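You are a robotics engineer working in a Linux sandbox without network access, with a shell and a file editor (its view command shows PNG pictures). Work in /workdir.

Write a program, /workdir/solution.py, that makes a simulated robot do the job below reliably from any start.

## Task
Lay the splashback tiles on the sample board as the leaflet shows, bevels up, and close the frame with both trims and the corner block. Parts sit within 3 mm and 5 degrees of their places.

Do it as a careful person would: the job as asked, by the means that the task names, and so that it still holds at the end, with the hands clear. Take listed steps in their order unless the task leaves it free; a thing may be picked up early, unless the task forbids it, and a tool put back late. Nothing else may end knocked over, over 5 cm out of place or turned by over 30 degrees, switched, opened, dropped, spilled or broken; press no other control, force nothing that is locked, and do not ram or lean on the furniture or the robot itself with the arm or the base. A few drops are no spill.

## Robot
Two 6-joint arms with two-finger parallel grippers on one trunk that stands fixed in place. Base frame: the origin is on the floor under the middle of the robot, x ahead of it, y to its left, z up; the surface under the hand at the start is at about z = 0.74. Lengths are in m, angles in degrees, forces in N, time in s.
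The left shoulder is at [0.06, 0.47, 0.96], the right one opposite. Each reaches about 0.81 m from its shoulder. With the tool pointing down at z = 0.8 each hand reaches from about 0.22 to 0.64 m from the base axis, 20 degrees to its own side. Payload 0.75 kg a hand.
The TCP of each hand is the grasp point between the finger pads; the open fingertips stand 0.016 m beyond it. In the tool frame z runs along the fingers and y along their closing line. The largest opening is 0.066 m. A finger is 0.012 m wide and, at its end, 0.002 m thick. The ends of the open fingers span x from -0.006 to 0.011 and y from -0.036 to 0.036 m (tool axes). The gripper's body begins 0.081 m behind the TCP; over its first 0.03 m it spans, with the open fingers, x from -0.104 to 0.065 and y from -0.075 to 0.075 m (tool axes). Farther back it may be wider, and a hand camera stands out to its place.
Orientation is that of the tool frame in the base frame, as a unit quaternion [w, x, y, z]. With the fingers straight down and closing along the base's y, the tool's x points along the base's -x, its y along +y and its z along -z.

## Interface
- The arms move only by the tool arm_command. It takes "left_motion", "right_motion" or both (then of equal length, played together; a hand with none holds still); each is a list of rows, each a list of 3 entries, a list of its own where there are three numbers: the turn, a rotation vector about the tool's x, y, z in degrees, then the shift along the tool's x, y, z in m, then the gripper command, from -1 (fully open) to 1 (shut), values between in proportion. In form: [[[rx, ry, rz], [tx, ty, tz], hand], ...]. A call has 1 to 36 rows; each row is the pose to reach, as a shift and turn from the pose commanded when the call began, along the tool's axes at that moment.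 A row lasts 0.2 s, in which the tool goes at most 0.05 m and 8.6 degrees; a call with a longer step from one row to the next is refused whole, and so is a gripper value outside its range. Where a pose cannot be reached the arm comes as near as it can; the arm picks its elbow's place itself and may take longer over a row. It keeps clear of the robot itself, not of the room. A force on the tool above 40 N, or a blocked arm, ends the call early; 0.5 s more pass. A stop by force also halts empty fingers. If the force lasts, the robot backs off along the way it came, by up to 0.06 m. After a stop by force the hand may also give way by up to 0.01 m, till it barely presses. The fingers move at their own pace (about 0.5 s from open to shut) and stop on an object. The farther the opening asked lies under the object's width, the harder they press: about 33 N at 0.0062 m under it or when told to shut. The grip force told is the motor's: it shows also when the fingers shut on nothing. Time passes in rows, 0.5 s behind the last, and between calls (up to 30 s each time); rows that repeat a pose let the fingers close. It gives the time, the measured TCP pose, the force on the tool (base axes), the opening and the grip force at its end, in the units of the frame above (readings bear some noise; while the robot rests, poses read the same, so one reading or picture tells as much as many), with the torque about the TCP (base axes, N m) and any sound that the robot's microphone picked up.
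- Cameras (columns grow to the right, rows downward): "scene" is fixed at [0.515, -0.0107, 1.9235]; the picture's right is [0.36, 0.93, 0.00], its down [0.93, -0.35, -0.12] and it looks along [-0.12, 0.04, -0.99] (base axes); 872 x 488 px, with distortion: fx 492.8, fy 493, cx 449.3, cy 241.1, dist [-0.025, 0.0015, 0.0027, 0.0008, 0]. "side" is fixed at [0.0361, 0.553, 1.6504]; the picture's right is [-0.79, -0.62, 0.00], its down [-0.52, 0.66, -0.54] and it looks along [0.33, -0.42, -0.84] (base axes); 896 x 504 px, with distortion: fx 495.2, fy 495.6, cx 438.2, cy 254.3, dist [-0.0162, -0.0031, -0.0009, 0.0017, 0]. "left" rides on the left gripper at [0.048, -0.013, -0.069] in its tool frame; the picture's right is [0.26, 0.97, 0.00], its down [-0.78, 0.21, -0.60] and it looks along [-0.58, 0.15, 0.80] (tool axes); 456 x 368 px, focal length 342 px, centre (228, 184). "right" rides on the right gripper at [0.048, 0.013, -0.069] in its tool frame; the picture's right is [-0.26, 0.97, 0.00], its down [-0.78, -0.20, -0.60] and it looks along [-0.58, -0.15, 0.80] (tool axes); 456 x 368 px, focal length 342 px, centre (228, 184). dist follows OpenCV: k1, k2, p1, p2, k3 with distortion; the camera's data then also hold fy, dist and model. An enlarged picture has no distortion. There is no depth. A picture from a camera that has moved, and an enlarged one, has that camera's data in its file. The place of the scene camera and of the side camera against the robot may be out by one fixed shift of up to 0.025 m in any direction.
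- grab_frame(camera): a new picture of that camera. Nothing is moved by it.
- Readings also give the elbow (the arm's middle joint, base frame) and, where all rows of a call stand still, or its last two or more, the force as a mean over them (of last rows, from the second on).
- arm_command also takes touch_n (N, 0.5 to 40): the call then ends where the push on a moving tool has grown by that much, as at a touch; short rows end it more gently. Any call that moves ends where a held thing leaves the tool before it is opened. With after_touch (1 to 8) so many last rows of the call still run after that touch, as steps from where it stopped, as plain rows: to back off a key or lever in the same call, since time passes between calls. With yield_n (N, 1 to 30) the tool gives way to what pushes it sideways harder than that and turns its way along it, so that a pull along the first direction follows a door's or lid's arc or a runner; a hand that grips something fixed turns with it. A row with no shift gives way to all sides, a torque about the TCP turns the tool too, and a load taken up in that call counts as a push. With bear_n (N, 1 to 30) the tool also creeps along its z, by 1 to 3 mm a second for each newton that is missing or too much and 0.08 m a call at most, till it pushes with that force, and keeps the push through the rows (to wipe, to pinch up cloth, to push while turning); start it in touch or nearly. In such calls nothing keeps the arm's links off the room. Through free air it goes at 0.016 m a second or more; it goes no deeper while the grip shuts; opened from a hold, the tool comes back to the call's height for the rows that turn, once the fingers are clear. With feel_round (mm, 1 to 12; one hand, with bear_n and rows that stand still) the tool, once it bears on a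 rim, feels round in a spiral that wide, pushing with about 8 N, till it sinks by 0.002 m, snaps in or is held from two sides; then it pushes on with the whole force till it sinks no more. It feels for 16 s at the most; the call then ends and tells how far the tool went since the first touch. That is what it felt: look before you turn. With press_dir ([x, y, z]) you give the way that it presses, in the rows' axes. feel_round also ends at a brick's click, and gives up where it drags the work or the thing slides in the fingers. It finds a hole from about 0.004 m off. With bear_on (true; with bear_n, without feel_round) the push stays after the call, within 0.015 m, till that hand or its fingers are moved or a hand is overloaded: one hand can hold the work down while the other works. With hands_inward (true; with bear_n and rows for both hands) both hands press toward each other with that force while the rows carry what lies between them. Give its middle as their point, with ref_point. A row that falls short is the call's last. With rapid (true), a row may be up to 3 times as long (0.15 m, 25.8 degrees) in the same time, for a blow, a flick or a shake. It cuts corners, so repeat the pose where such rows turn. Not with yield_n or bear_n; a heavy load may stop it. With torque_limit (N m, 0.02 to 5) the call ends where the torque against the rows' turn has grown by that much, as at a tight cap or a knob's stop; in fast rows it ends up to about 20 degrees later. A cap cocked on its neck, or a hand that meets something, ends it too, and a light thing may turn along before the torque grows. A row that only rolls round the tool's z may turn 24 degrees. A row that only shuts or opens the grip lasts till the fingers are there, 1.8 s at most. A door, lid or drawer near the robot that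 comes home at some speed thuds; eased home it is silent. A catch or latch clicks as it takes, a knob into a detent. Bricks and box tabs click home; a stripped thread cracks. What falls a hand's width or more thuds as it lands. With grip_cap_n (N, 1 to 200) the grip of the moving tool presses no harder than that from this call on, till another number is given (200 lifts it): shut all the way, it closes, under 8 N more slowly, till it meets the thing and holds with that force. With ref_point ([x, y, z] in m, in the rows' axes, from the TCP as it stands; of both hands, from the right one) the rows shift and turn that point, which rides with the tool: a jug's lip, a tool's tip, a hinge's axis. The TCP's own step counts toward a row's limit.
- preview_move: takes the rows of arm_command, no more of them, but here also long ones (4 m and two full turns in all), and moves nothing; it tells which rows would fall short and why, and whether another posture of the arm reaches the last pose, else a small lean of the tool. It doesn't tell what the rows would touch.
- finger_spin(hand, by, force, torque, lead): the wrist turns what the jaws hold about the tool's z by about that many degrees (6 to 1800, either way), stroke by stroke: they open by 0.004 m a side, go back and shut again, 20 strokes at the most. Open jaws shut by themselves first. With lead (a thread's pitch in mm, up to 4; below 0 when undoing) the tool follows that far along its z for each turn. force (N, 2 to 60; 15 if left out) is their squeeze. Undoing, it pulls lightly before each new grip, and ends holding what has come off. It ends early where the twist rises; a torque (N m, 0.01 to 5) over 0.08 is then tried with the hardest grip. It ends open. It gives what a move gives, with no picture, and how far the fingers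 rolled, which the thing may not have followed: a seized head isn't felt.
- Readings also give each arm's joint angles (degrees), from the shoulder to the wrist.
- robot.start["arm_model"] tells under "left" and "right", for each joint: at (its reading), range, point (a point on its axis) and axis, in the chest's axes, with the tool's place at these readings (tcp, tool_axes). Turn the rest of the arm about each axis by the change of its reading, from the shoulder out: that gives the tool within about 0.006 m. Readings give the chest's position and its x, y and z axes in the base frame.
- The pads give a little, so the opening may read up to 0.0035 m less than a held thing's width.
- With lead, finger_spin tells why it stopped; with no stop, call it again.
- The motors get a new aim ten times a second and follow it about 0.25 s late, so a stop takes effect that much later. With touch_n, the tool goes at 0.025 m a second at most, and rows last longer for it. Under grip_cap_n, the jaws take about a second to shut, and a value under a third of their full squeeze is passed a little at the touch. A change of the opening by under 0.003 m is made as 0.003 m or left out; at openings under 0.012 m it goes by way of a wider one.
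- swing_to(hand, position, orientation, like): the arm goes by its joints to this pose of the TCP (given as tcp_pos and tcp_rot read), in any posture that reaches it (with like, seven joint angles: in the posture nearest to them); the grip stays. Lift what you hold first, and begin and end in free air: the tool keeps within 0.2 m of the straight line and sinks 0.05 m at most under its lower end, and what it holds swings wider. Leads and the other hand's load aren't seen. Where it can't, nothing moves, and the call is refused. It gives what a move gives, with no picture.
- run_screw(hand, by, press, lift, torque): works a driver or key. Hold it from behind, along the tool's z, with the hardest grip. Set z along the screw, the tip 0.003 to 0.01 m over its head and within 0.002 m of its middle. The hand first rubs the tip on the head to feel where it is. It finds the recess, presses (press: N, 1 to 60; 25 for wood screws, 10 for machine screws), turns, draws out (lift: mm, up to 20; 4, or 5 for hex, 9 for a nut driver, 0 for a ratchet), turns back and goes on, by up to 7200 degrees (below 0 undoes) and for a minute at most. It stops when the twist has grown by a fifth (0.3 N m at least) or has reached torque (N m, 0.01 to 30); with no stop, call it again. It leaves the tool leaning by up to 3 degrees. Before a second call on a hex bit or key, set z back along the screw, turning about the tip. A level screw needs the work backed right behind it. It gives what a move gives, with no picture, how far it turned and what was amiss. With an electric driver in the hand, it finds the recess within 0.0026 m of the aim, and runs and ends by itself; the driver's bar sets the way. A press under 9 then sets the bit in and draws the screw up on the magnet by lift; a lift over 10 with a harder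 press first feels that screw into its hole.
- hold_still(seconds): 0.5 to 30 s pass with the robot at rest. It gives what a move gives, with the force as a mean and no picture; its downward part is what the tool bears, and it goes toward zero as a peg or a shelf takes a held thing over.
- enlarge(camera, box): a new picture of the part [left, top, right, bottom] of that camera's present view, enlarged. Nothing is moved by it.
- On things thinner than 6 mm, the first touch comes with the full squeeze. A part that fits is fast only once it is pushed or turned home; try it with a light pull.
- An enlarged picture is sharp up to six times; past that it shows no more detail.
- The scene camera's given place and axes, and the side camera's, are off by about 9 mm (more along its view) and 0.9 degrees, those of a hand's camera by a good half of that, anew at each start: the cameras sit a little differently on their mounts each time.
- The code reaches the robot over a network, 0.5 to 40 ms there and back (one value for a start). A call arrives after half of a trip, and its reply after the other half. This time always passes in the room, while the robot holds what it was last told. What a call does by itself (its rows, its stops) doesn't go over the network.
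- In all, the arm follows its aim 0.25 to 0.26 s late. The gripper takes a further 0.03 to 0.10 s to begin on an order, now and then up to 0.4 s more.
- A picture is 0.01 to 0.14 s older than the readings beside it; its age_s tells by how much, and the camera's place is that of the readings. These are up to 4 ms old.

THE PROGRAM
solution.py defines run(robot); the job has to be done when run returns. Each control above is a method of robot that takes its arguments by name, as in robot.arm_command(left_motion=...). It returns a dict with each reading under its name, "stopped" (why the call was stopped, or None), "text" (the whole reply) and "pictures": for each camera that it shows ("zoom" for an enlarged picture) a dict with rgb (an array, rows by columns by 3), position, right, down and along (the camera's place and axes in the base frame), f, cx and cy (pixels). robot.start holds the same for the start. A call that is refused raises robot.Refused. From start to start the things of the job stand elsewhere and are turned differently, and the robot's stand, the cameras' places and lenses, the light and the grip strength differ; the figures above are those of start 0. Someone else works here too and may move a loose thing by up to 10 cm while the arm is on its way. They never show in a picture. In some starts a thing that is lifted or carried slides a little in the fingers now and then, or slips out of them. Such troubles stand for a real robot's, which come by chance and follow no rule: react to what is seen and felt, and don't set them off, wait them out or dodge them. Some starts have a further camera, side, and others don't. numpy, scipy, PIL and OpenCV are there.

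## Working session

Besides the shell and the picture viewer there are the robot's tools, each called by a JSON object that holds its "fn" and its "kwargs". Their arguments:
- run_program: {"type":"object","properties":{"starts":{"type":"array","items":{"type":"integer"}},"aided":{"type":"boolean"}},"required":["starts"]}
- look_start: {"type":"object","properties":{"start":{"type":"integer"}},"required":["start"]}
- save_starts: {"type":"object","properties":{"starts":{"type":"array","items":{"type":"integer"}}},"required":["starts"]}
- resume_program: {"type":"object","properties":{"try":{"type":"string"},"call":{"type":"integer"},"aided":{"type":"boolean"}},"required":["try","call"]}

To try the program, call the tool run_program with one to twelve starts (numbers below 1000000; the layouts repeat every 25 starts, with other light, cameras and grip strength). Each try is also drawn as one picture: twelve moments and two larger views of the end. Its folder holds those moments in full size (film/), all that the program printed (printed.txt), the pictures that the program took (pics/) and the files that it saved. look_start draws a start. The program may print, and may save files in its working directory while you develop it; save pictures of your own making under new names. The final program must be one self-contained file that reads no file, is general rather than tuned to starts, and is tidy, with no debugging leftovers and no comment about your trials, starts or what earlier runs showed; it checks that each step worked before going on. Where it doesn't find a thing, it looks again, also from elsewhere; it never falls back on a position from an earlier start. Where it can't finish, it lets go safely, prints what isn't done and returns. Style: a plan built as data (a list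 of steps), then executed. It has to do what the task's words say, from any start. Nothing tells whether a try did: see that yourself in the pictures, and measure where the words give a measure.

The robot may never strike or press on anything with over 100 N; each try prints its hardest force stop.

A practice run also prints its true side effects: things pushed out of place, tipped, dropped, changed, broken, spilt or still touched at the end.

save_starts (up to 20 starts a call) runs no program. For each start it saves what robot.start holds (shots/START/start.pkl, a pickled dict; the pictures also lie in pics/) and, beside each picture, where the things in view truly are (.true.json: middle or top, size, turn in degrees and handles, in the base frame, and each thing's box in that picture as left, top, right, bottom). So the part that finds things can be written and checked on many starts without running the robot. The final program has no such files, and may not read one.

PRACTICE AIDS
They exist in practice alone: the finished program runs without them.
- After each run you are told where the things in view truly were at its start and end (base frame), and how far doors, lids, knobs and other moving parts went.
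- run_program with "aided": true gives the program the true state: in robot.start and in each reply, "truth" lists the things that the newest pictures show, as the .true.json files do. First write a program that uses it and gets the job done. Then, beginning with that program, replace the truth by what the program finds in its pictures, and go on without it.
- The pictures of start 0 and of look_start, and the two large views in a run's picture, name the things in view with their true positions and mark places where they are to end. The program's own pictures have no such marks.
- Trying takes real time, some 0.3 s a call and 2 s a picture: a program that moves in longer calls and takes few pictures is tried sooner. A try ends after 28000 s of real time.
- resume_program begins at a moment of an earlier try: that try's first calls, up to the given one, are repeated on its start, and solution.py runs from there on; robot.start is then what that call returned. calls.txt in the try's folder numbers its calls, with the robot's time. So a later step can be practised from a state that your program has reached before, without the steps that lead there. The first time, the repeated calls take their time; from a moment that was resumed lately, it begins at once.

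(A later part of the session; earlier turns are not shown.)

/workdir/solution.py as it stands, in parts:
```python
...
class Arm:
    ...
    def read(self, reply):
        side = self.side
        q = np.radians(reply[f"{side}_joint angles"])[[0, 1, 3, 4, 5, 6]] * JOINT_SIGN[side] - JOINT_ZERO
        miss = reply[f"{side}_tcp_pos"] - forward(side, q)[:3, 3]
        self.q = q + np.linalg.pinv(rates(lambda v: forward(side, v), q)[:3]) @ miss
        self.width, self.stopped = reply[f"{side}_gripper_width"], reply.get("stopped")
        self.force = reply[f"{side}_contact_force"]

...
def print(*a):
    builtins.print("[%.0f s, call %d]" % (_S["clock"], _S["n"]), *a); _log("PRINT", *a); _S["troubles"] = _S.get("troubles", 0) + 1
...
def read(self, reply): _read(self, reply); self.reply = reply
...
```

```bash
cd /workdir && cat src/i_hands.py
```

```text
# ---------------------------------------------------------------- what the hands do

NEARBY = spread(0.8, 0.01, 0.01, 0.8)
HELD = np.array([6 * MM, 0.3 * MM, 3 * MM, 0.3 * DEG, 4 * DEG, 0.15 * DEG])
# Spin against the arm's heading, and tilt, of the views by which an arm learns its errors.
CALIBRATION = np.array([(0, 10), (70, 6), (140, -22), (-30, 25), (-85, 12)]) * DEG
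PRESS_FORCE, PUSH_FORCE, FLOOR_FRICTION, TIP_STIFFNESS = 10.0, 30.0, 0.5, 2.0 / MM
HOVER, PIN_ENTRY, PIN_ENTERED, PIN_APPROACH = 15.5 * MM, 12.8 * MM, 10.3 * MM, 6.5 * MM
# How far below its release a load is sent on its pins, with the force along it and the turn that rock it there.
ROCKING = np.array([(0, 3, 0), (1.5, 0, 1.5), (3, 4, 0), (4, 0, 2)]) * (MM, 1, DEG)
PIN_SEARCH = np.array([(0, 0), (0, 0), (0.7, 0), (-0.7, 0), (0, 0.9), (0, -0.9), (1.4, 0), (-1.4, 0),
                       (0.6, 0.6), (-0.6, -0.6), (0.6, -0.6), (-0.6, 0.6)]) * MM


def park_joints(side):
    sign = np.sign(SHOULDERS[side][1])
    return joints_for(side, frame(rot_z(-sign * 90 * DEG) @ DOWN, (0.08, 0.2 * sign, 1.02)))


def level_miss(pose, goal, points):
    """How far, seen from above, these points lie from where the goal would have them."""
    return (apply(pose, points) - apply(goal, points))[:, :2].ravel()


class Hands:
    """Moves one arm at a time while the other waits out of the scene camera's view."""

    def __init__(self, robot, room):
        self.robot, self.room = robot, room
        self.arms = [Arm(robot, side) for side in SHOULDERS]
        self.planner = Planner(room, self.arms)
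        self.gone = []

    def outline(self, arm, opening=None):
        """Points of the hand and its load, in the tool frame."""
        points = hand_points(arm.width if opening is None else opening)
        return points if arm.load is None else np.vstack([points, apply(inverse(arm.grip), arm.load.shape.corners)])

    def hoisted(self, pose, points):
        return shifted(pose, UP * max(self.room.ceiling - apply(pose, points)[:, 2].min(), 0))

    def travel(self, arm, pose, opening=None):
        """Rises clear of all things and goes to the pose, or to above it where it lies lower."""
        for other in self.arms:
            if other is not arm:
                self.park(other)
        arm.busy, points = True, np.vstack([self.outline(arm), self.outline(arm, opening)])
        start = self.hoisted(arm.tool, points)
        rise = arm.line(arm.tool, start, 0.08) if start[2, 3] > arm.tool[2, 3] + 6 * MM else []
        if rise and opening not in (None, arm.opening):
            arm.follow(rise)
            rise = []
        goal = arm.joints_at(self.hoisted(pose, points))
        arm.follow(rise + self.planner.route(arm, arm.joints_at(start), goal, points), opening)
        if arm.load:
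            arm.load.pose = arm.tool @ inverse(arm.grip)
        if np.abs((arm.q - np.clip(goal, JOINT_LOW, JOINT_HIGH)) * JOINT_LEVER).max() > 0.03:
            raise Trouble(f"the {arm.side} arm does not get where it is sent")

    def withdraw(self, arm):
        """Rises clear of all things, and makes sure of the commanded pose."""
        points = self.outline(arm)
        arm.glide(self.hoisted(arm.tool, points))
        arm.swing(arm.aim)

    def park(self, arm):
        if arm.busy:
            if arm.calibrated:
                self.put_aside(arm)
                self.travel(arm, arm.tool_at(park_joints(arm.side)), OPEN)
            arm.swing(park_joints(arm.side))
            arm.busy = False

    def picture(self, arm):
        return View(self.robot.grab_frame(camera=arm.side)["pictures"][arm.side])

    def glance(self, arm):
        """A view past the fingers, and where the camera is expected to be for it."""
        view = self.picture(arm)
        hide_fingers(view, arm.mount, arm.width)
        view.screens = [Thing("leaflet", self.room.leaflet @ frame(rot_x(90 * DEG)))]
        return view, arm.expected_camera(view)

    def look(self, arm, part=None, guesses=(), rough=False):
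        """Corrects the arm's errors, notes what has gone, and finds the part from the best (pose, doubt) guess."""
        view, expected = self.glance(arm)
        camera, covariance, _ = expected
        start = align_roughly(view, camera, self.room.things) if rough else camera
        results, carried = [], part is not None and part is arm.load
        for pose, doubt in guesses or [(None, None)]:
            known = [thing for thing in self.room.things if thing is not part]
            others = [replace(thing) for thing in known]
            twins = [replace(part, pose=pose)] if part else []
            doubts = {**dict.fromkeys(others[1:], NEARBY), **dict.fromkeys(twins, doubt)}
            found = fit([view], camera, covariance, others + twins, doubts,
                        (20, 12, 8, 4, 2, 2) if rough else (14, 8, 4, 2, 2), start, carried)
            self.gone = [thing for thing, copy in zip(known + [part], others + twins) if found.refutes(copy)]
            present = others[:1] + [thing for thing in others[1:] if not found.refutes(thing)]
            surprise = difference(found.camera, camera)
            plausible = surprise @ np.linalg.solve(covariance, surprise) < 20
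            if plausible and found.share(*present, *twins) > 0.6 and all(
                    found.confirms(twin, 6 if carried else 10)
                    and twin.place[2] > self.room.support(twin.place) - 1.5 * MM for twin in twins):
                merit = sum(found.matched[twin].sum() for twin in twins) * (0.85 if doubt is ASKEW else 1)
                results.append((merit * (0.7 if carried and results else 1), found, twins))
                if found.share(*twins) > 0.85:
                    break
        if not results:
            return False
        _, found, twins = max(results, key=lambda result: result[0])
        arm.learn(expected, found)
        if part:
            part.pose = arm.tool @ arm.mount @ inverse(found.camera) @ twins[0].pose if carried else twins[0].pose
        return True

    def inspect(self, arm, part, rotation):
        """Finds a part from close by: lying flat if the picture allows it, else askew."""
        lookout = self.planner.lookout(arm, rotation, part.place)
        if lookout is None:
            raise Trouble(f"there is no place from which to look at the {part.kind}")
        self.travel(arm, lookout, OPEN)
        guesses = [(pose, LYING) for pose in near_misses(self.room.levelled(part.pose), part.shape)]
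        guesses.insert(len(guesses) if self.room.rests(part) else 0, (part.pose, ASKEW))
        if not self.look(arm, part, guesses):
            self.room.forget(part)
            raise Trouble(f"the {part.kind} is not where it should be")

    def scout(self):
        """Goes over the table with the hands' cameras, for parts that the scene camera has not found."""
        for y, x in itertools.product(np.arange(-0.6, 0.61, 0.2), (0.3, 0.48, 0.66)):
            sight = np.array([x, y, TABLE_Z])
            arm = min(self.arms, key=lambda arm: np.linalg.norm(sight - SHOULDERS[arm.side]))
            pose = self.planner.lookout(arm, rot_z(arm.bearing(sight)) @ DOWN, sight, 0.17)
            if pose is not None and self.room.missing(*STOCK):
                self.travel(arm, pose, OPEN)
                self.look(arm)
                view, (camera, *_) = self.glance(arm)
                self.room.mask(view, camera)
                self.room.search([view], camera, strict=True)

    def calibrate(self, arm):
        """Finds the camera's place on the hand, then the arm's errors from views that agree with each other."""
        shoulder, board = SHOULDERS[arm.side], self.room.board.pose
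        corner = apply(board, np.clip(apply(inverse(board), shoulder), (-0.17, -0.27, 0), (-0.03, -0.03, 0)))
        sights = sorted((p.place for p in self.room.parts), key=lambda p: np.linalg.norm(p - (corner + shoulder) / 2))
        fitting, agreed = 0, []
        for (spin, tilt), sight in zip(itertools.cycle(CALIBRATION), [corner] * 2 + sights[:2] + [corner] + sights):
            if agreed.count(False) == 2 or not any(agreed):
                arm.doubt, agreed = np.diag(ERROR_SPREAD ** 2), []
            rotation = rot_z(arm.bearing(sight) + spin) @ rot_y(-tilt) @ DOWN
            lookout = self.planner.lookout(arm, rotation, sight, 0.12 if agreed else 0.2)
            if lookout is None:
                continue
            self.travel(arm, lookout, OPEN)
            if fitting < 0.7:
                shots = []
                for opening in (OPEN / 2, OPEN):
                    arm.set_fingers(opening)
                    shots.append((self.picture(arm), arm.width))
                arm.mount, fitting = fit_mount(shots, camera_mount(arm.side))
            agreed.append(fitting >= 0.7 and self.look(arm, rough=True))
            if sum(agreed) == len(CALIBRATION):
                arm.calibrated = True
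                return
        raise Trouble(f"the {arm.side} arm cannot be calibrated")

    def check_load(self, arm):
        if not -5 * MM < arm.width - arm.load.shape.size[1] < 2 * MM:
            raise Trouble(f"the {arm.load.kind} is not held")

    def check_presence(self, part):
        if part in self.gone:
            self.room.forget(part)
            raise Trouble(f"the {part.kind} has gone from under the hand")

    def take(self, arm, part, grip):
        width = part.shape.size[1]
        self.travel(arm, part.pose @ grip, width + GRASP_ROOM)
        self.look(arm, part, [(part.pose, NEARBY)])
        self.check_presence(part)
        tool = part.pose @ grip
        arm.settle(lambda pose: level_miss(pose, tool, [TIP]), 2.5 * MM, 2)
        if arm.descend(tool) > 3 * MM:
            raise Trouble(f"the fingers do not get down round the {part.kind}")
        arm.set_fingers(width - 9 * MM)
        miss = (part.place - (arm.tool @ inverse(grip))[:3, 3]) @ arm.tool[:3, :3]
        arm.load, arm.grip, arm.source = part, squared(grip @ frame(None, -miss)), part.pose
        self.check_load(arm)

    def look_at_load(self, arm, closely=False):
        """Finds how the load lies in the fingers; only the scene camera tells how far along a trim is held."""
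        part, grip = arm.load, squared(arm.grip)
        trim = part.kind.endswith("trim")
        self.check_load(arm)
        slips = [flat(slide * MM, 0, 0) for slide in ((0,) if trim else (0, -6, 6, -12, 12))]
        slips += [frame(rot_y(angle * DEG)) for angle in (-10, 10)]
        doubt = HELD * (1, 1, 1, 1, min(part.shape.size[0] / 0.05, 1), 1)
        if not self.look(arm, part, [(arm.tool @ inverse(grip) @ slip, doubt) for slip in slips]):
            raise Trouble(f"the {part.kind} does not lie well in the fingers")
        if trim:
            part.pose = part.pose @ flat((inverse(part.pose) @ arm.tool - grip)[0] @ np.r_[TIP, 1], 0, 0)
            if closely:
                self.room.refine(part)
        arm.grip = inverse(part.pose) @ arm.tool

    def choose(self, arm, spots):
        """The best of the spots for the load as it is held, and the load's pose there."""
        _, spot, pose = self.planner.hold(arm, arm.load, arm.grip, spots)
        if spot is None:
            raise Trouble(f"the {arm.load.kind} cannot be set down as it is held")
        return spot, pose

    def lower(self, arm, height):
        """Brings the load straight down until its middle would be at this height, or the fingertips are down."""
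        place = (arm.tool @ inverse(arm.grip))[:3, 3]
        leeway = apply(arm.tool, hand_points(arm.width))[:, 2].min() - self.room.support(place) + 1 * MM
        arm.glide(shifted(arm.tool, -UP * min(place[2] - height, leeway)), 0.03, free=False)
        arm.load.pose = arm.tool @ inverse(arm.grip)

    def release(self, arm):
        """Opens the fingers; a toppled part that is let go on its edge falls on to its face as they draw back."""
        part, arm.load = arm.load, None
        arm.set_fingers(part.shape.size[1] + RELEASE_ROOM)
        middle = apply(part.pose, part.shape.solids[0].middle)
        if part.toppled and part.pose[2, 2] < 0.8:
            arm.glide(arm.tool @ flat(0, 0, -25 * MM), 0.03)
            part.toppled = False
        part.pose = flat(*middle[:2], self.room.support(middle), yaw_of(part.pose))

    def set_down(self, arm, pose):
        """Lowers the load on to a level place; tells whether it has met nothing on the way."""
        corners = arm.load.shape.corners
        arm.glide(shifted(pose, UP * HOVER) @ arm.grip)
        arm.settle(lambda tool: level_miss(tool @ inverse(arm.grip), pose, corners), 1.0 * MM, 5)
        self.lower(arm, pose[2, 3] - 2 * MM)
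        return apply(arm.load.pose - pose, corners)[:, 2].max() < 4.5 * MM

    def rake(self, arm, slide):
        """Sweeps the load over the table and sets it aside; what it has swept along has to be sought again."""
        self.room.stale = True
        for shift in (slide, UP * HOVER - slide / 10):
            arm.glide(shifted(arm.tool, shift), 0.03, free=False)
        self.put_aside(arm)

    def thread(self, arm, pose, drop):
        """Lowers the load over its pins; tells whether they have entered.

        The shoulder alone brings it to them: its arc is known beforehand, however the joint jerks.
        """
        def arrival(tool):
            q = arm.joints_at(tool)
            return arm.tool_at(q + arm.dip(q, (tool @ inverse(arm.grip) - entry)[2, 3])) @ inverse(arm.grip)

        def height():
            return (arm.tool @ inverse(arm.grip) - pose)[2, 3]

        part, entry = arm.load, shifted(pose, UP * PIN_ENTRY)
        holes, q = [(x, 0, 0) for x in part.shape.holes], arm.joints_at(entry @ arm.grip)
        arm.glide(arm.tool_at(q - arm.dip(q, PIN_APPROACH)))
        self.look_at_load(arm, closely=True)
        arm.settle(lambda tool: level_miss(arrival(tool), entry, holes), 0.7 * MM, 8)
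        q, start = arm.q, height()
        for depth in start - np.array([6, 3]) * MM:
            if height() > PIN_ENTERED:
                arm.follow(np.linspace(arm.q, q + arm.dip(q, depth), 6)[1:], free=False)
        if height() > PIN_ENTERED:
            return False
        for depth, force, spin in ROCKING:
            arm.glide(shifted(pose, UP * (drop - depth)) @ arm.grip, 0.03, free=False)
            if height() < drop + 1.2 * MM:
                break
            arm.rock(pose[:3, 0] * force, spin)
        arm.glide(arm.tool, free=False)
        self.look_at_load(arm)
        misses = np.abs(apply(part.pose, holes) - apply(pose, holes))
        return misses[:, 2].mean() < 6.5 * MM + drop / 2 and (misses < (3.5 * MM, 3.5 * MM, TRIM_HEIGHT)).all()

    def put(self, arm, spots):
        """Brings the load to one of the spots, and lets go only once it is down."""
        part = arm.load
        for offset in PIN_SEARCH if spots[0].drop else PIN_SEARCH[:2]:
            _, pose = self.choose(arm, spots)
            self.travel(arm, pose @ arm.grip)
            self.look_at_load(arm)
            spot, pose = self.choose(arm, spots)
            if np.abs(level_miss(part.pose, pose, [(-0.1, 0, 0), (0.1, 0, 0)])).max() > 0.02:
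                self.travel(arm, pose @ arm.grip)
                self.look_at_load(arm)
            if self.thread(arm, pose @ flat(*offset, 0), spot.drop) if spot.drop else self.set_down(arm, pose):
                return self.release(arm) if spot.slide is None else self.rake(arm, spot.slide)
        raise Trouble(f"the {part.kind} does not go down")

    def put_aside(self, arm):
        """Sets the load down without a look at it: on a free place, or else where it was taken."""
        part = arm.load
        if part and arm.width < arm.opening + 2 * MM:
            self.room.parts.remove(part)
            arm.load = None
        elif part:
            spots = itertools.islice(self.planner.free_spots(part), 120)
            _, spot, pose = self.planner.hold(arm, part, arm.grip, spots)
            pose = pose if spot else arm.source
            self.travel(arm, pose @ arm.grip)
            self.lower(arm, pose[2, 3])
            self.release(arm)

    def carry(self, plan):
        arm, part, planned = plan.arm, plan.part, plan.pose
        part.pose = planned
        self.inspect(arm, part, (part.pose @ plan.grip)[:3, :3])
        if np.abs(level_miss(part.pose, planned, part.shape.corners)).max() < 4 * MM:
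            self.take(arm, part, plan.grip)
            self.put(arm, plan.spots)

    def poise(self, arm, start):
        """Brings the shut fingertips over the start of a stroke, after a look from there."""
        self.travel(arm, start, OPEN)
        self.look(arm)
        arm.set_fingers(0.0)
        arm.settle(lambda pose: level_miss(pose, start, [TIP]), 2 * MM, 2)

    def push(self, stroke, ahead, expected):
        """Pushes a tile by its side, stopping short at first because the joints move in jerks; it forces nothing."""
        def shortfall(pose):
            return np.maximum((apply(end, [TIP]) - apply(pose, [TIP])) @ ahead, 0)

        arm, tile, start, end = stroke.arm, stroke.part, stroke.start, shifted(stroke.start, stroke.shift)
        self.poise(arm, start)
        self.check_presence(tile)
        if arm.descend(start) > 3.5 * MM:
            raise Trouble(f"the fingers do not get down beside the {tile.kind}")
        arm.glide(shifted(end, -ahead * 0.8 * MM), 0.025, free=False)
        for _ in range(3):
            if np.linalg.norm(arm.force) + TIP_STIFFNESS * shortfall(arm.tool) > PUSH_FORCE:
                arm.troubles.append(arm.aim)
                break
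            arm.settle(shortfall, 0.35 * MM, 1)
        arm.glide(shifted(arm.tool, UP * 0.03 - ahead * 3 * MM), 0.08)
        tile.pose = expected

    def bear_on(self, stroke):
        """Presses the shut fingertips on a part's top and draws them along, if the stroke has a shift."""
        arm, start = stroke.arm, shifted(stroke.start, -UP * 1.5 * MM)
        self.poise(arm, start)
        arm.glide(shifted(start, UP * 4 * MM))
        start = shifted(start, UP * max((arm.tool - start)[2, 3] - 4 * MM, 0) * (arm.force[2] > 11))
        down = -UP * PRESS_FORCE
        along = down + unit(stroke.shift) * PRESS_FORCE * FLOOR_FRICTION
        forces = [*np.linspace(0 * down, down, 6), down, along]
        arm.follow(arm.line(arm.tool, start, 0.02) + [arm.loaded(arm.joints_at(start), force) for force in forces]
                   + [arm.loaded(q, along) for q in arm.line(start, shifted(start, stroke.shift), 0.035)], free=False)
        height = (arm.tool - stroke.start)[2, 3]
        arm.follow([arm.loaded(arm.q, force) for force in (down, down / 2)]
                   + arm.line(arm.tool, shifted(arm.tool, UP * 0.03), 0.05))
        return height
```

```bash
cd /workdir && cat src/j_job.py; cat fin.py
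```

```text
# ---------------------------------------------------------------- the plan

PITCH = 49.5 * MM
# (cost, height) at which to let go on the pins: low, unless the fingers would meet the tiles.
PIN_DROPS = [(0, 3.5 * MM), (1.3, 5 * MM), (2.6, 6.5 * MM), (4, 8 * MM)]


@dataclass(frozen=True)
class Slot:
    """A part's place in the board's frame."""
    kind: str
    x: float
    y: float
    yaw: float
    where: str

    def __str__(self):
        return f"the {self.kind} {self.where}"


@dataclass(frozen=True)
class Step:
    """An action of the job, with where a tile is aimed and how far sideways it may end, in mm from its slot.

    The aim lies a little toward the fixed trims, which leaves the loose trims room.
    """
    action: str
    slots: tuple = ()
    aim: tuple = (1.2, 0.7)
    leeway: tuple = (-0.4, 2.4)


def tile_row(number, *kinds):
    """The slots of a row, from left to right; rows count from the far trim."""
    slots, left = [], 3 * PITCH - SPAN / 2
    for kind in kinds:
        length = PITCH if kind == "half tile" else 2 * PITCH
        slots.append(Slot(kind, (2.5 - number) * PITCH - DEPTH / 2, left - length / 2, 90 * DEG,
                          f"in row {number}, place {len(slots) + 1}"))
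        left -= length
    return tuple(slots)


ROWS = (tile_row(1, "black tile", "black tile", "black tile"),
        tile_row(2, "half tile", "grey tile", "grey tile", "half tile"),
        tile_row(3, "black tile", "green tile", "black tile"),
        tile_row(4, "half tile", "grey tile", "grey tile", "half tile"))
FRAME = (Slot("corner block", NEAR_LINE, RIGHT_LINE, 0.0, "on the corner pin"),
         Slot("long trim", NEAR_LINE, -SPAN / 2, 90 * DEG, "on the near pins"),
         Slot("short trim", -DEPTH / 2, RIGHT_LINE, 0.0, "on the right pins"))
SLOTS = sum(ROWS, ()) + FRAME

# The pins leave no room to bring the last row's right half tile in last: it goes in early and a
# little aside, and the check of the row pushes it home, short of closing all the joints before it.
PLAN = [Step("prepare"),
        *(step for row in ROWS[:3] for step in (*(Step("lay", (slot,)) for slot in row), Step("check", row))),
        Step("lay", ROWS[3][:1]),
        Step("lay", ROWS[3][3:], aim=(0.8, -4.0), leeway=(-6.0, -3.0)),
        Step("lay", ROWS[3][1:2]),
        Step("lay", ROWS[3][2:3]),
        Step("check", sum(ROWS, ()), aim=(0.8, 0.4)),
        *(Step("pin", (slot,)) for slot in FRAME),
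        Step("check", SLOTS, aim=(0.8, 0.4))]


# ---------------------------------------------------------------- doing it

class Job:
    """Each action works from what the room is known to hold, so it can be begun again after trouble."""

    def __init__(self, robot):
        self.room = Room(robot)
        self.hands = Hands(robot, self.room)
        self.planner = self.hands.planner
        self.mishaps = (Trouble, robot.Refused, ValueError, cv2.error)
        self.begun = set()

    def place(self, slot, offset=(0, 0)):
        return self.room.board.pose @ flat(slot.x + offset[0], slot.y + offset[1], SLAB, slot.yaw)

    def misfit(self, part, pose):
        """How far each corner lies from where this pose would have it, in the board's axes."""
        pose = min((pose @ turned for turned in part.shape.turns), key=lambda p: -p[:3, 0] @ part.pose[:3, 0])
        return (apply(part.pose, part.shape.corners) - apply(pose, part.shape.corners)) @ self.room.board.pose[:3, :3]

    def fills(self, part, slot, tolerance):
        misfit = self.misfit(part, self.place(slot))
        return part.kind == slot.kind and np.linalg.norm(misfit.mean(0)) < tolerance and np.abs(misfit).max() < 7 * MM

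    def unfinished(self, slots):
        return [slot for slot in slots if not any(self.fills(part, slot, 3 * MM) for part in self.room.parts)]

    def survey(self, part=None):
        """Takes the arms out of the way and looks at the whole table, or at a part and, if it is there, the board."""
        for arm in self.hands.arms:
            self.hands.park(arm)
        if part is None:
            return self.room.survey()
        points = apply(part.pose, part.shape.corners)
        if self.room.support(part.place) > TABLE_Z:
            return self.room.survey(np.vstack([points, [self.place(slot)[:3, 3] for slot in SLOTS]]))
        return self.room.survey(np.vstack([points - 0.03, points + 0.03]))

    def settled(self, part, besides=None):
        return any(self.fills(part, slot, 6.5 * MM) for slot in self.begun - {besides})

    def aside(self, part):
        return self.room.rests(part) and self.room.support(part.place) == TABLE_Z

    def candidates(self, slot):
        """The parts that are free to go into the slot; one that lies on the board or on another comes alone."""
        def free():
            return [part for part in self.room.parts if part.kind == slot.kind and not self.settled(part, slot)]

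        if self.room.stale or not free():
            self.survey()
            if self.room.missing(*STOCK):
                self.hands.scout()
        if not free():
            raise Trouble(f"no {slot.kind} is seen")
        goal = self.place(slot)[:3, 3]
        parts = sorted(free(), key=lambda part: (self.aside(part), np.linalg.norm(part.place - goal)))
        return parts if self.aside(parts[0]) else parts[:1]

    def clearing(self, parts, barred=lambda place: False):
        """A carry that takes the first of these parts that can be taken to a free place at its side of the table."""
        for part in parts:
            spots = self.planner.table_spots(part, barred, near=(0.35, np.sign(part.place[1]) * 0.3))
            carry = self.planner.carry([part], spots)
            if carry:
                return carry
        return None

    def fetch(self, parts, spots):
        """Moves one of the parts on its way: carried, dragged or raked; or takes away what may be in that way."""
        def in_way(place):
            return abs(place[1]) < 0.15 or np.linalg.norm(place - parts[0].place) < 0.12

        others = sorted((part for part in self.room.parts if part not in parts and not self.settled(part)),
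                        key=lambda part: np.linalg.norm(part.place - parts[0].place))
        rakes = [part for part in self.room.parts if part.kind == "long trim" and part not in parts]
        move = (self.planner.carry(parts, spots)
                or self.clearing(part for part in others if not self.aside(part))
                or cheapest(filter(None, (self.planner.drag(part, spots) for part in parts)))
                or cheapest(filter(None, (self.planner.rake(trim, parts[0]) for trim in rakes)))
                or self.clearing((part for part in others if in_way(part.place)), in_way))
        if move is None:
            raise Trouble(f"no {parts[0].kind} can be reached")
        if isinstance(move, Carry):
            self.hands.carry(move)
        else:
            self.hands.inspect(move.arm, move.part, move.start[:3, :3])
            move = self.planner.drag(move.part, spots) or move
            self.hands.bear_on(move)
            move.part.pose = shifted(move.part.pose, move.shift)
        self.survey(move.part)

    def prepare(self, step):
        self.survey()
        for arm in self.hands.arms[::-1]:
            self.hands.calibrate(arm)

    def lay(self, step):
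        """Brings a tile near its slot and pushes it home; tells whether anything had to be moved."""
        (slot,), (right, left) = step.slots, step.leeway
        goal, nudges = self.place(slot, np.multiply(step.aim, MM)), 0
        for moves in range(20):
            tile, *_ = tiles = self.candidates(slot)
            misfit = self.misfit(tile, goal) / MM
            off, (xs, ys) = np.abs(misfit.mean(0)[:2]), (misfit[:, :2] + step.aim).T
            near = np.abs(misfit).max() < 4.5 and self.room.rests(tile)
            home = xs.min() > -0.4 and right < ys.min() and ys.max() < left
            if near and (home or nudges == 4):
                return moves > 0
            push = self.planner.push(tile, goal, 0.4 * MM * nudges) if off.min() < 15 and off.max() < 115 else None
            if push:
                self.hands.push(*push)
                self.survey(tile)
                nudges += near
            elif near:
                return moves > 0
            else:
                self.fetch(tiles, self.planner.staging(tile, goal))
        raise Trouble(f"{slot} does not go home")

    def press(self, part, along, draw=0.0):
        """Bears on a part near this place along it, and draws it so far that way; tells how high it stays."""
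        contacts = [(1 - share, share * along) for share in (0.85, 0.6, 0.3, 0)]
        stroke = self.planner.press(part, contacts, part.pose[:3, 0] * np.sign(along) * draw)
        if stroke is None:
            raise Trouble(f"the {part.kind} cannot be pressed")
        height = self.hands.bear_on(stroke)
        if height < -4 * MM:
            raise Trouble(f"the {part.kind} is not under the fingers")
        return height

    def pin(self, step):
        """Sets a trim or the block on its pins and presses it down, which tells whether it is seated."""
        slot, = step.slots
        for _ in range(10):
            part, = self.candidates(slot)
            if part.toppled:
                self.fetch([part], self.planner.tipped_spots(part))
                continue
            if np.abs(self.misfit(part, self.place(slot))).max() > 2.5 * MM:
                self.fetch([part], [Spot(cost, self.place(slot), drop) for cost, drop in PIN_DROPS])
                continue
            holes = part.shape.holes
            heights = [self.press(part, hole) for hole in holes]
            if np.ptp(heights) > 3 * MM:
                # One end rests on its neighbour, and drops when it is drawn off that.
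                self.press(part, holes[np.argmin(heights)], 4 * MM)
                heights = [self.press(part, hole) for hole in holes]
            if max(heights) < 2.2 * MM:
                return True
            part.pose = shifted(part.pose, UP * max(np.mean(heights), 3 * MM))
        raise Trouble(f"{slot} does not go down")

    def check(self, step):
        """Looks at the whole table from above, and puts right what is amiss in these slots."""
        for _ in range(3):
            self.survey()
            amiss = [self.lay(Step("lay", (slot,), step.aim)) for slot in step.slots if slot not in FRAME]
            amiss += [self.pin(Step("pin", (slot,))) for slot in self.unfinished(step.slots) if slot in FRAME]
            if not any(amiss):
                break

    def let_go(self):
        """Sets down whatever is still held, and takes the hands away."""
        self.room.stale = True
        for arm in self.hands.arms:
            for _ in range(3):
                try:
                    if arm.busy and arm.calibrated:
                        self.hands.withdraw(arm)
                    self.hands.park(arm)
                except self.mishaps as mishap:
                    print(f"While letting go: {mishap}.")

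    def do(self, step):
        """Does a step, beginning it again from a new look after trouble; tells whether that worked."""
        self.begun.update(step.slots)
        for arm in self.hands.arms:
            arm.troubles = []
        for attempt in range(9):
            try:
                if attempt == 4:
                    self.prepare(step)
                getattr(self, step.action)(step)
                return True
            except self.mishaps as mishap:
                print(f"Trouble: {mishap}.")
                for arm in self.hands.arms:
                    arm.troubles += [arm.aim] * arm.busy
                self.let_go()
        return False


def run(robot):
    job = Job(robot)
    for step in PLAN:
        if not job.do(step) and step.action != "check":
            break
    job.let_go()
    left = job.unfinished(SLOTS) if job.room.board else SLOTS
    print("Not done: " + "; ".join(map(str, left)) + "." if left else "All tiles are laid and the frame is closed.")
# helpers for runs of the final build: pictures from pics/
from show import *
def pic(run,n):
    f=glob.glob(f'runs/{run}/pics/{n:03d}_*.png'); f=([x for x in f if 'scene' in x] or f)[0]
    d=json.load(open(f[:-3]+'json')); d['rgb']=cv2.imread(f)[...,::-1].copy(); return d
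def zooms(run):
    ns=sorted(int(os.path.basename(f).split('_')[0]) for f in glob.glob(f'runs/{run}/pics/*_zoom.png')); out=[]
    for n in ns:
        if out and out[-1][-1]==n-1: out[-1].append(n)
        else: out.append([n])
    return out
def room_of(run):
    class F: start={'pictures':{'scene':pic(run,0)}}
    R=Room(F); look_with(R,run,zooms(run)[0]); R.survey(); return R
def look_with(R,run,ns): R.photograph=lambda *a:[View(pic(run,n)) for n in ns]
def parts(R): return [(p.kind[:5],*np.round(apply(inverse(R.board.pose),p.place)*1000).astype(int).tolist(),round(float(p.share),2)) for p in R.parts]
```

```bash
cd /workdir && cat src/*.py > solution.py && python3 -m py_compile solution.py && awk 'length>120' solution.py | wc -l && grep -nE "open\(|pickle|imwrite|imread|truth|debug|TODO|np\.save|json" solution.py; python3 - <<'E'
import ast,re
s=open('solution.py').read(); t=ast.parse(s)
names=set()
for n in ast.walk(t):
    if isinstance(n,(ast.FunctionDef,ast.ClassDef)): names.add(n.name)
for n in t.body:
    if isinstance(n,ast.Assign):
        for x in ast.walk(n.targets[0]):
            if isinstance(x,ast.Name): names.add(x.id)
    if isinstance(n,(ast.Import,ast.ImportFrom)):
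        for a in n.names: names.add(a.asname or a.name)
print([n for n in names if len(re.findall(r'\b'+n+r'\b',s))<2])
# unused locals
for f in ast.walk(t):
    if isinstance(f,ast.FunctionDef):
        st={x.id for x in ast.walk(f) if isinstance(x,ast.Name) and isinstance(x.ctx,ast.Store)}
        ld={x.id for x in ast.walk(f) if isinstance(x,ast.Name) and isinstance(x.ctx,ast.Load)}
        u=st-ld-{'_'}
        if u: print(f.name,u)
E
cp solution.py v/final_053.py; md5sum solution.py; df -h /workdir | tail -1
```

```text
0
['__str__']
8ac550d04aedd19f319190217202f4ed  solution.py
/dev/vda        252G   23G   59G  29% /
```

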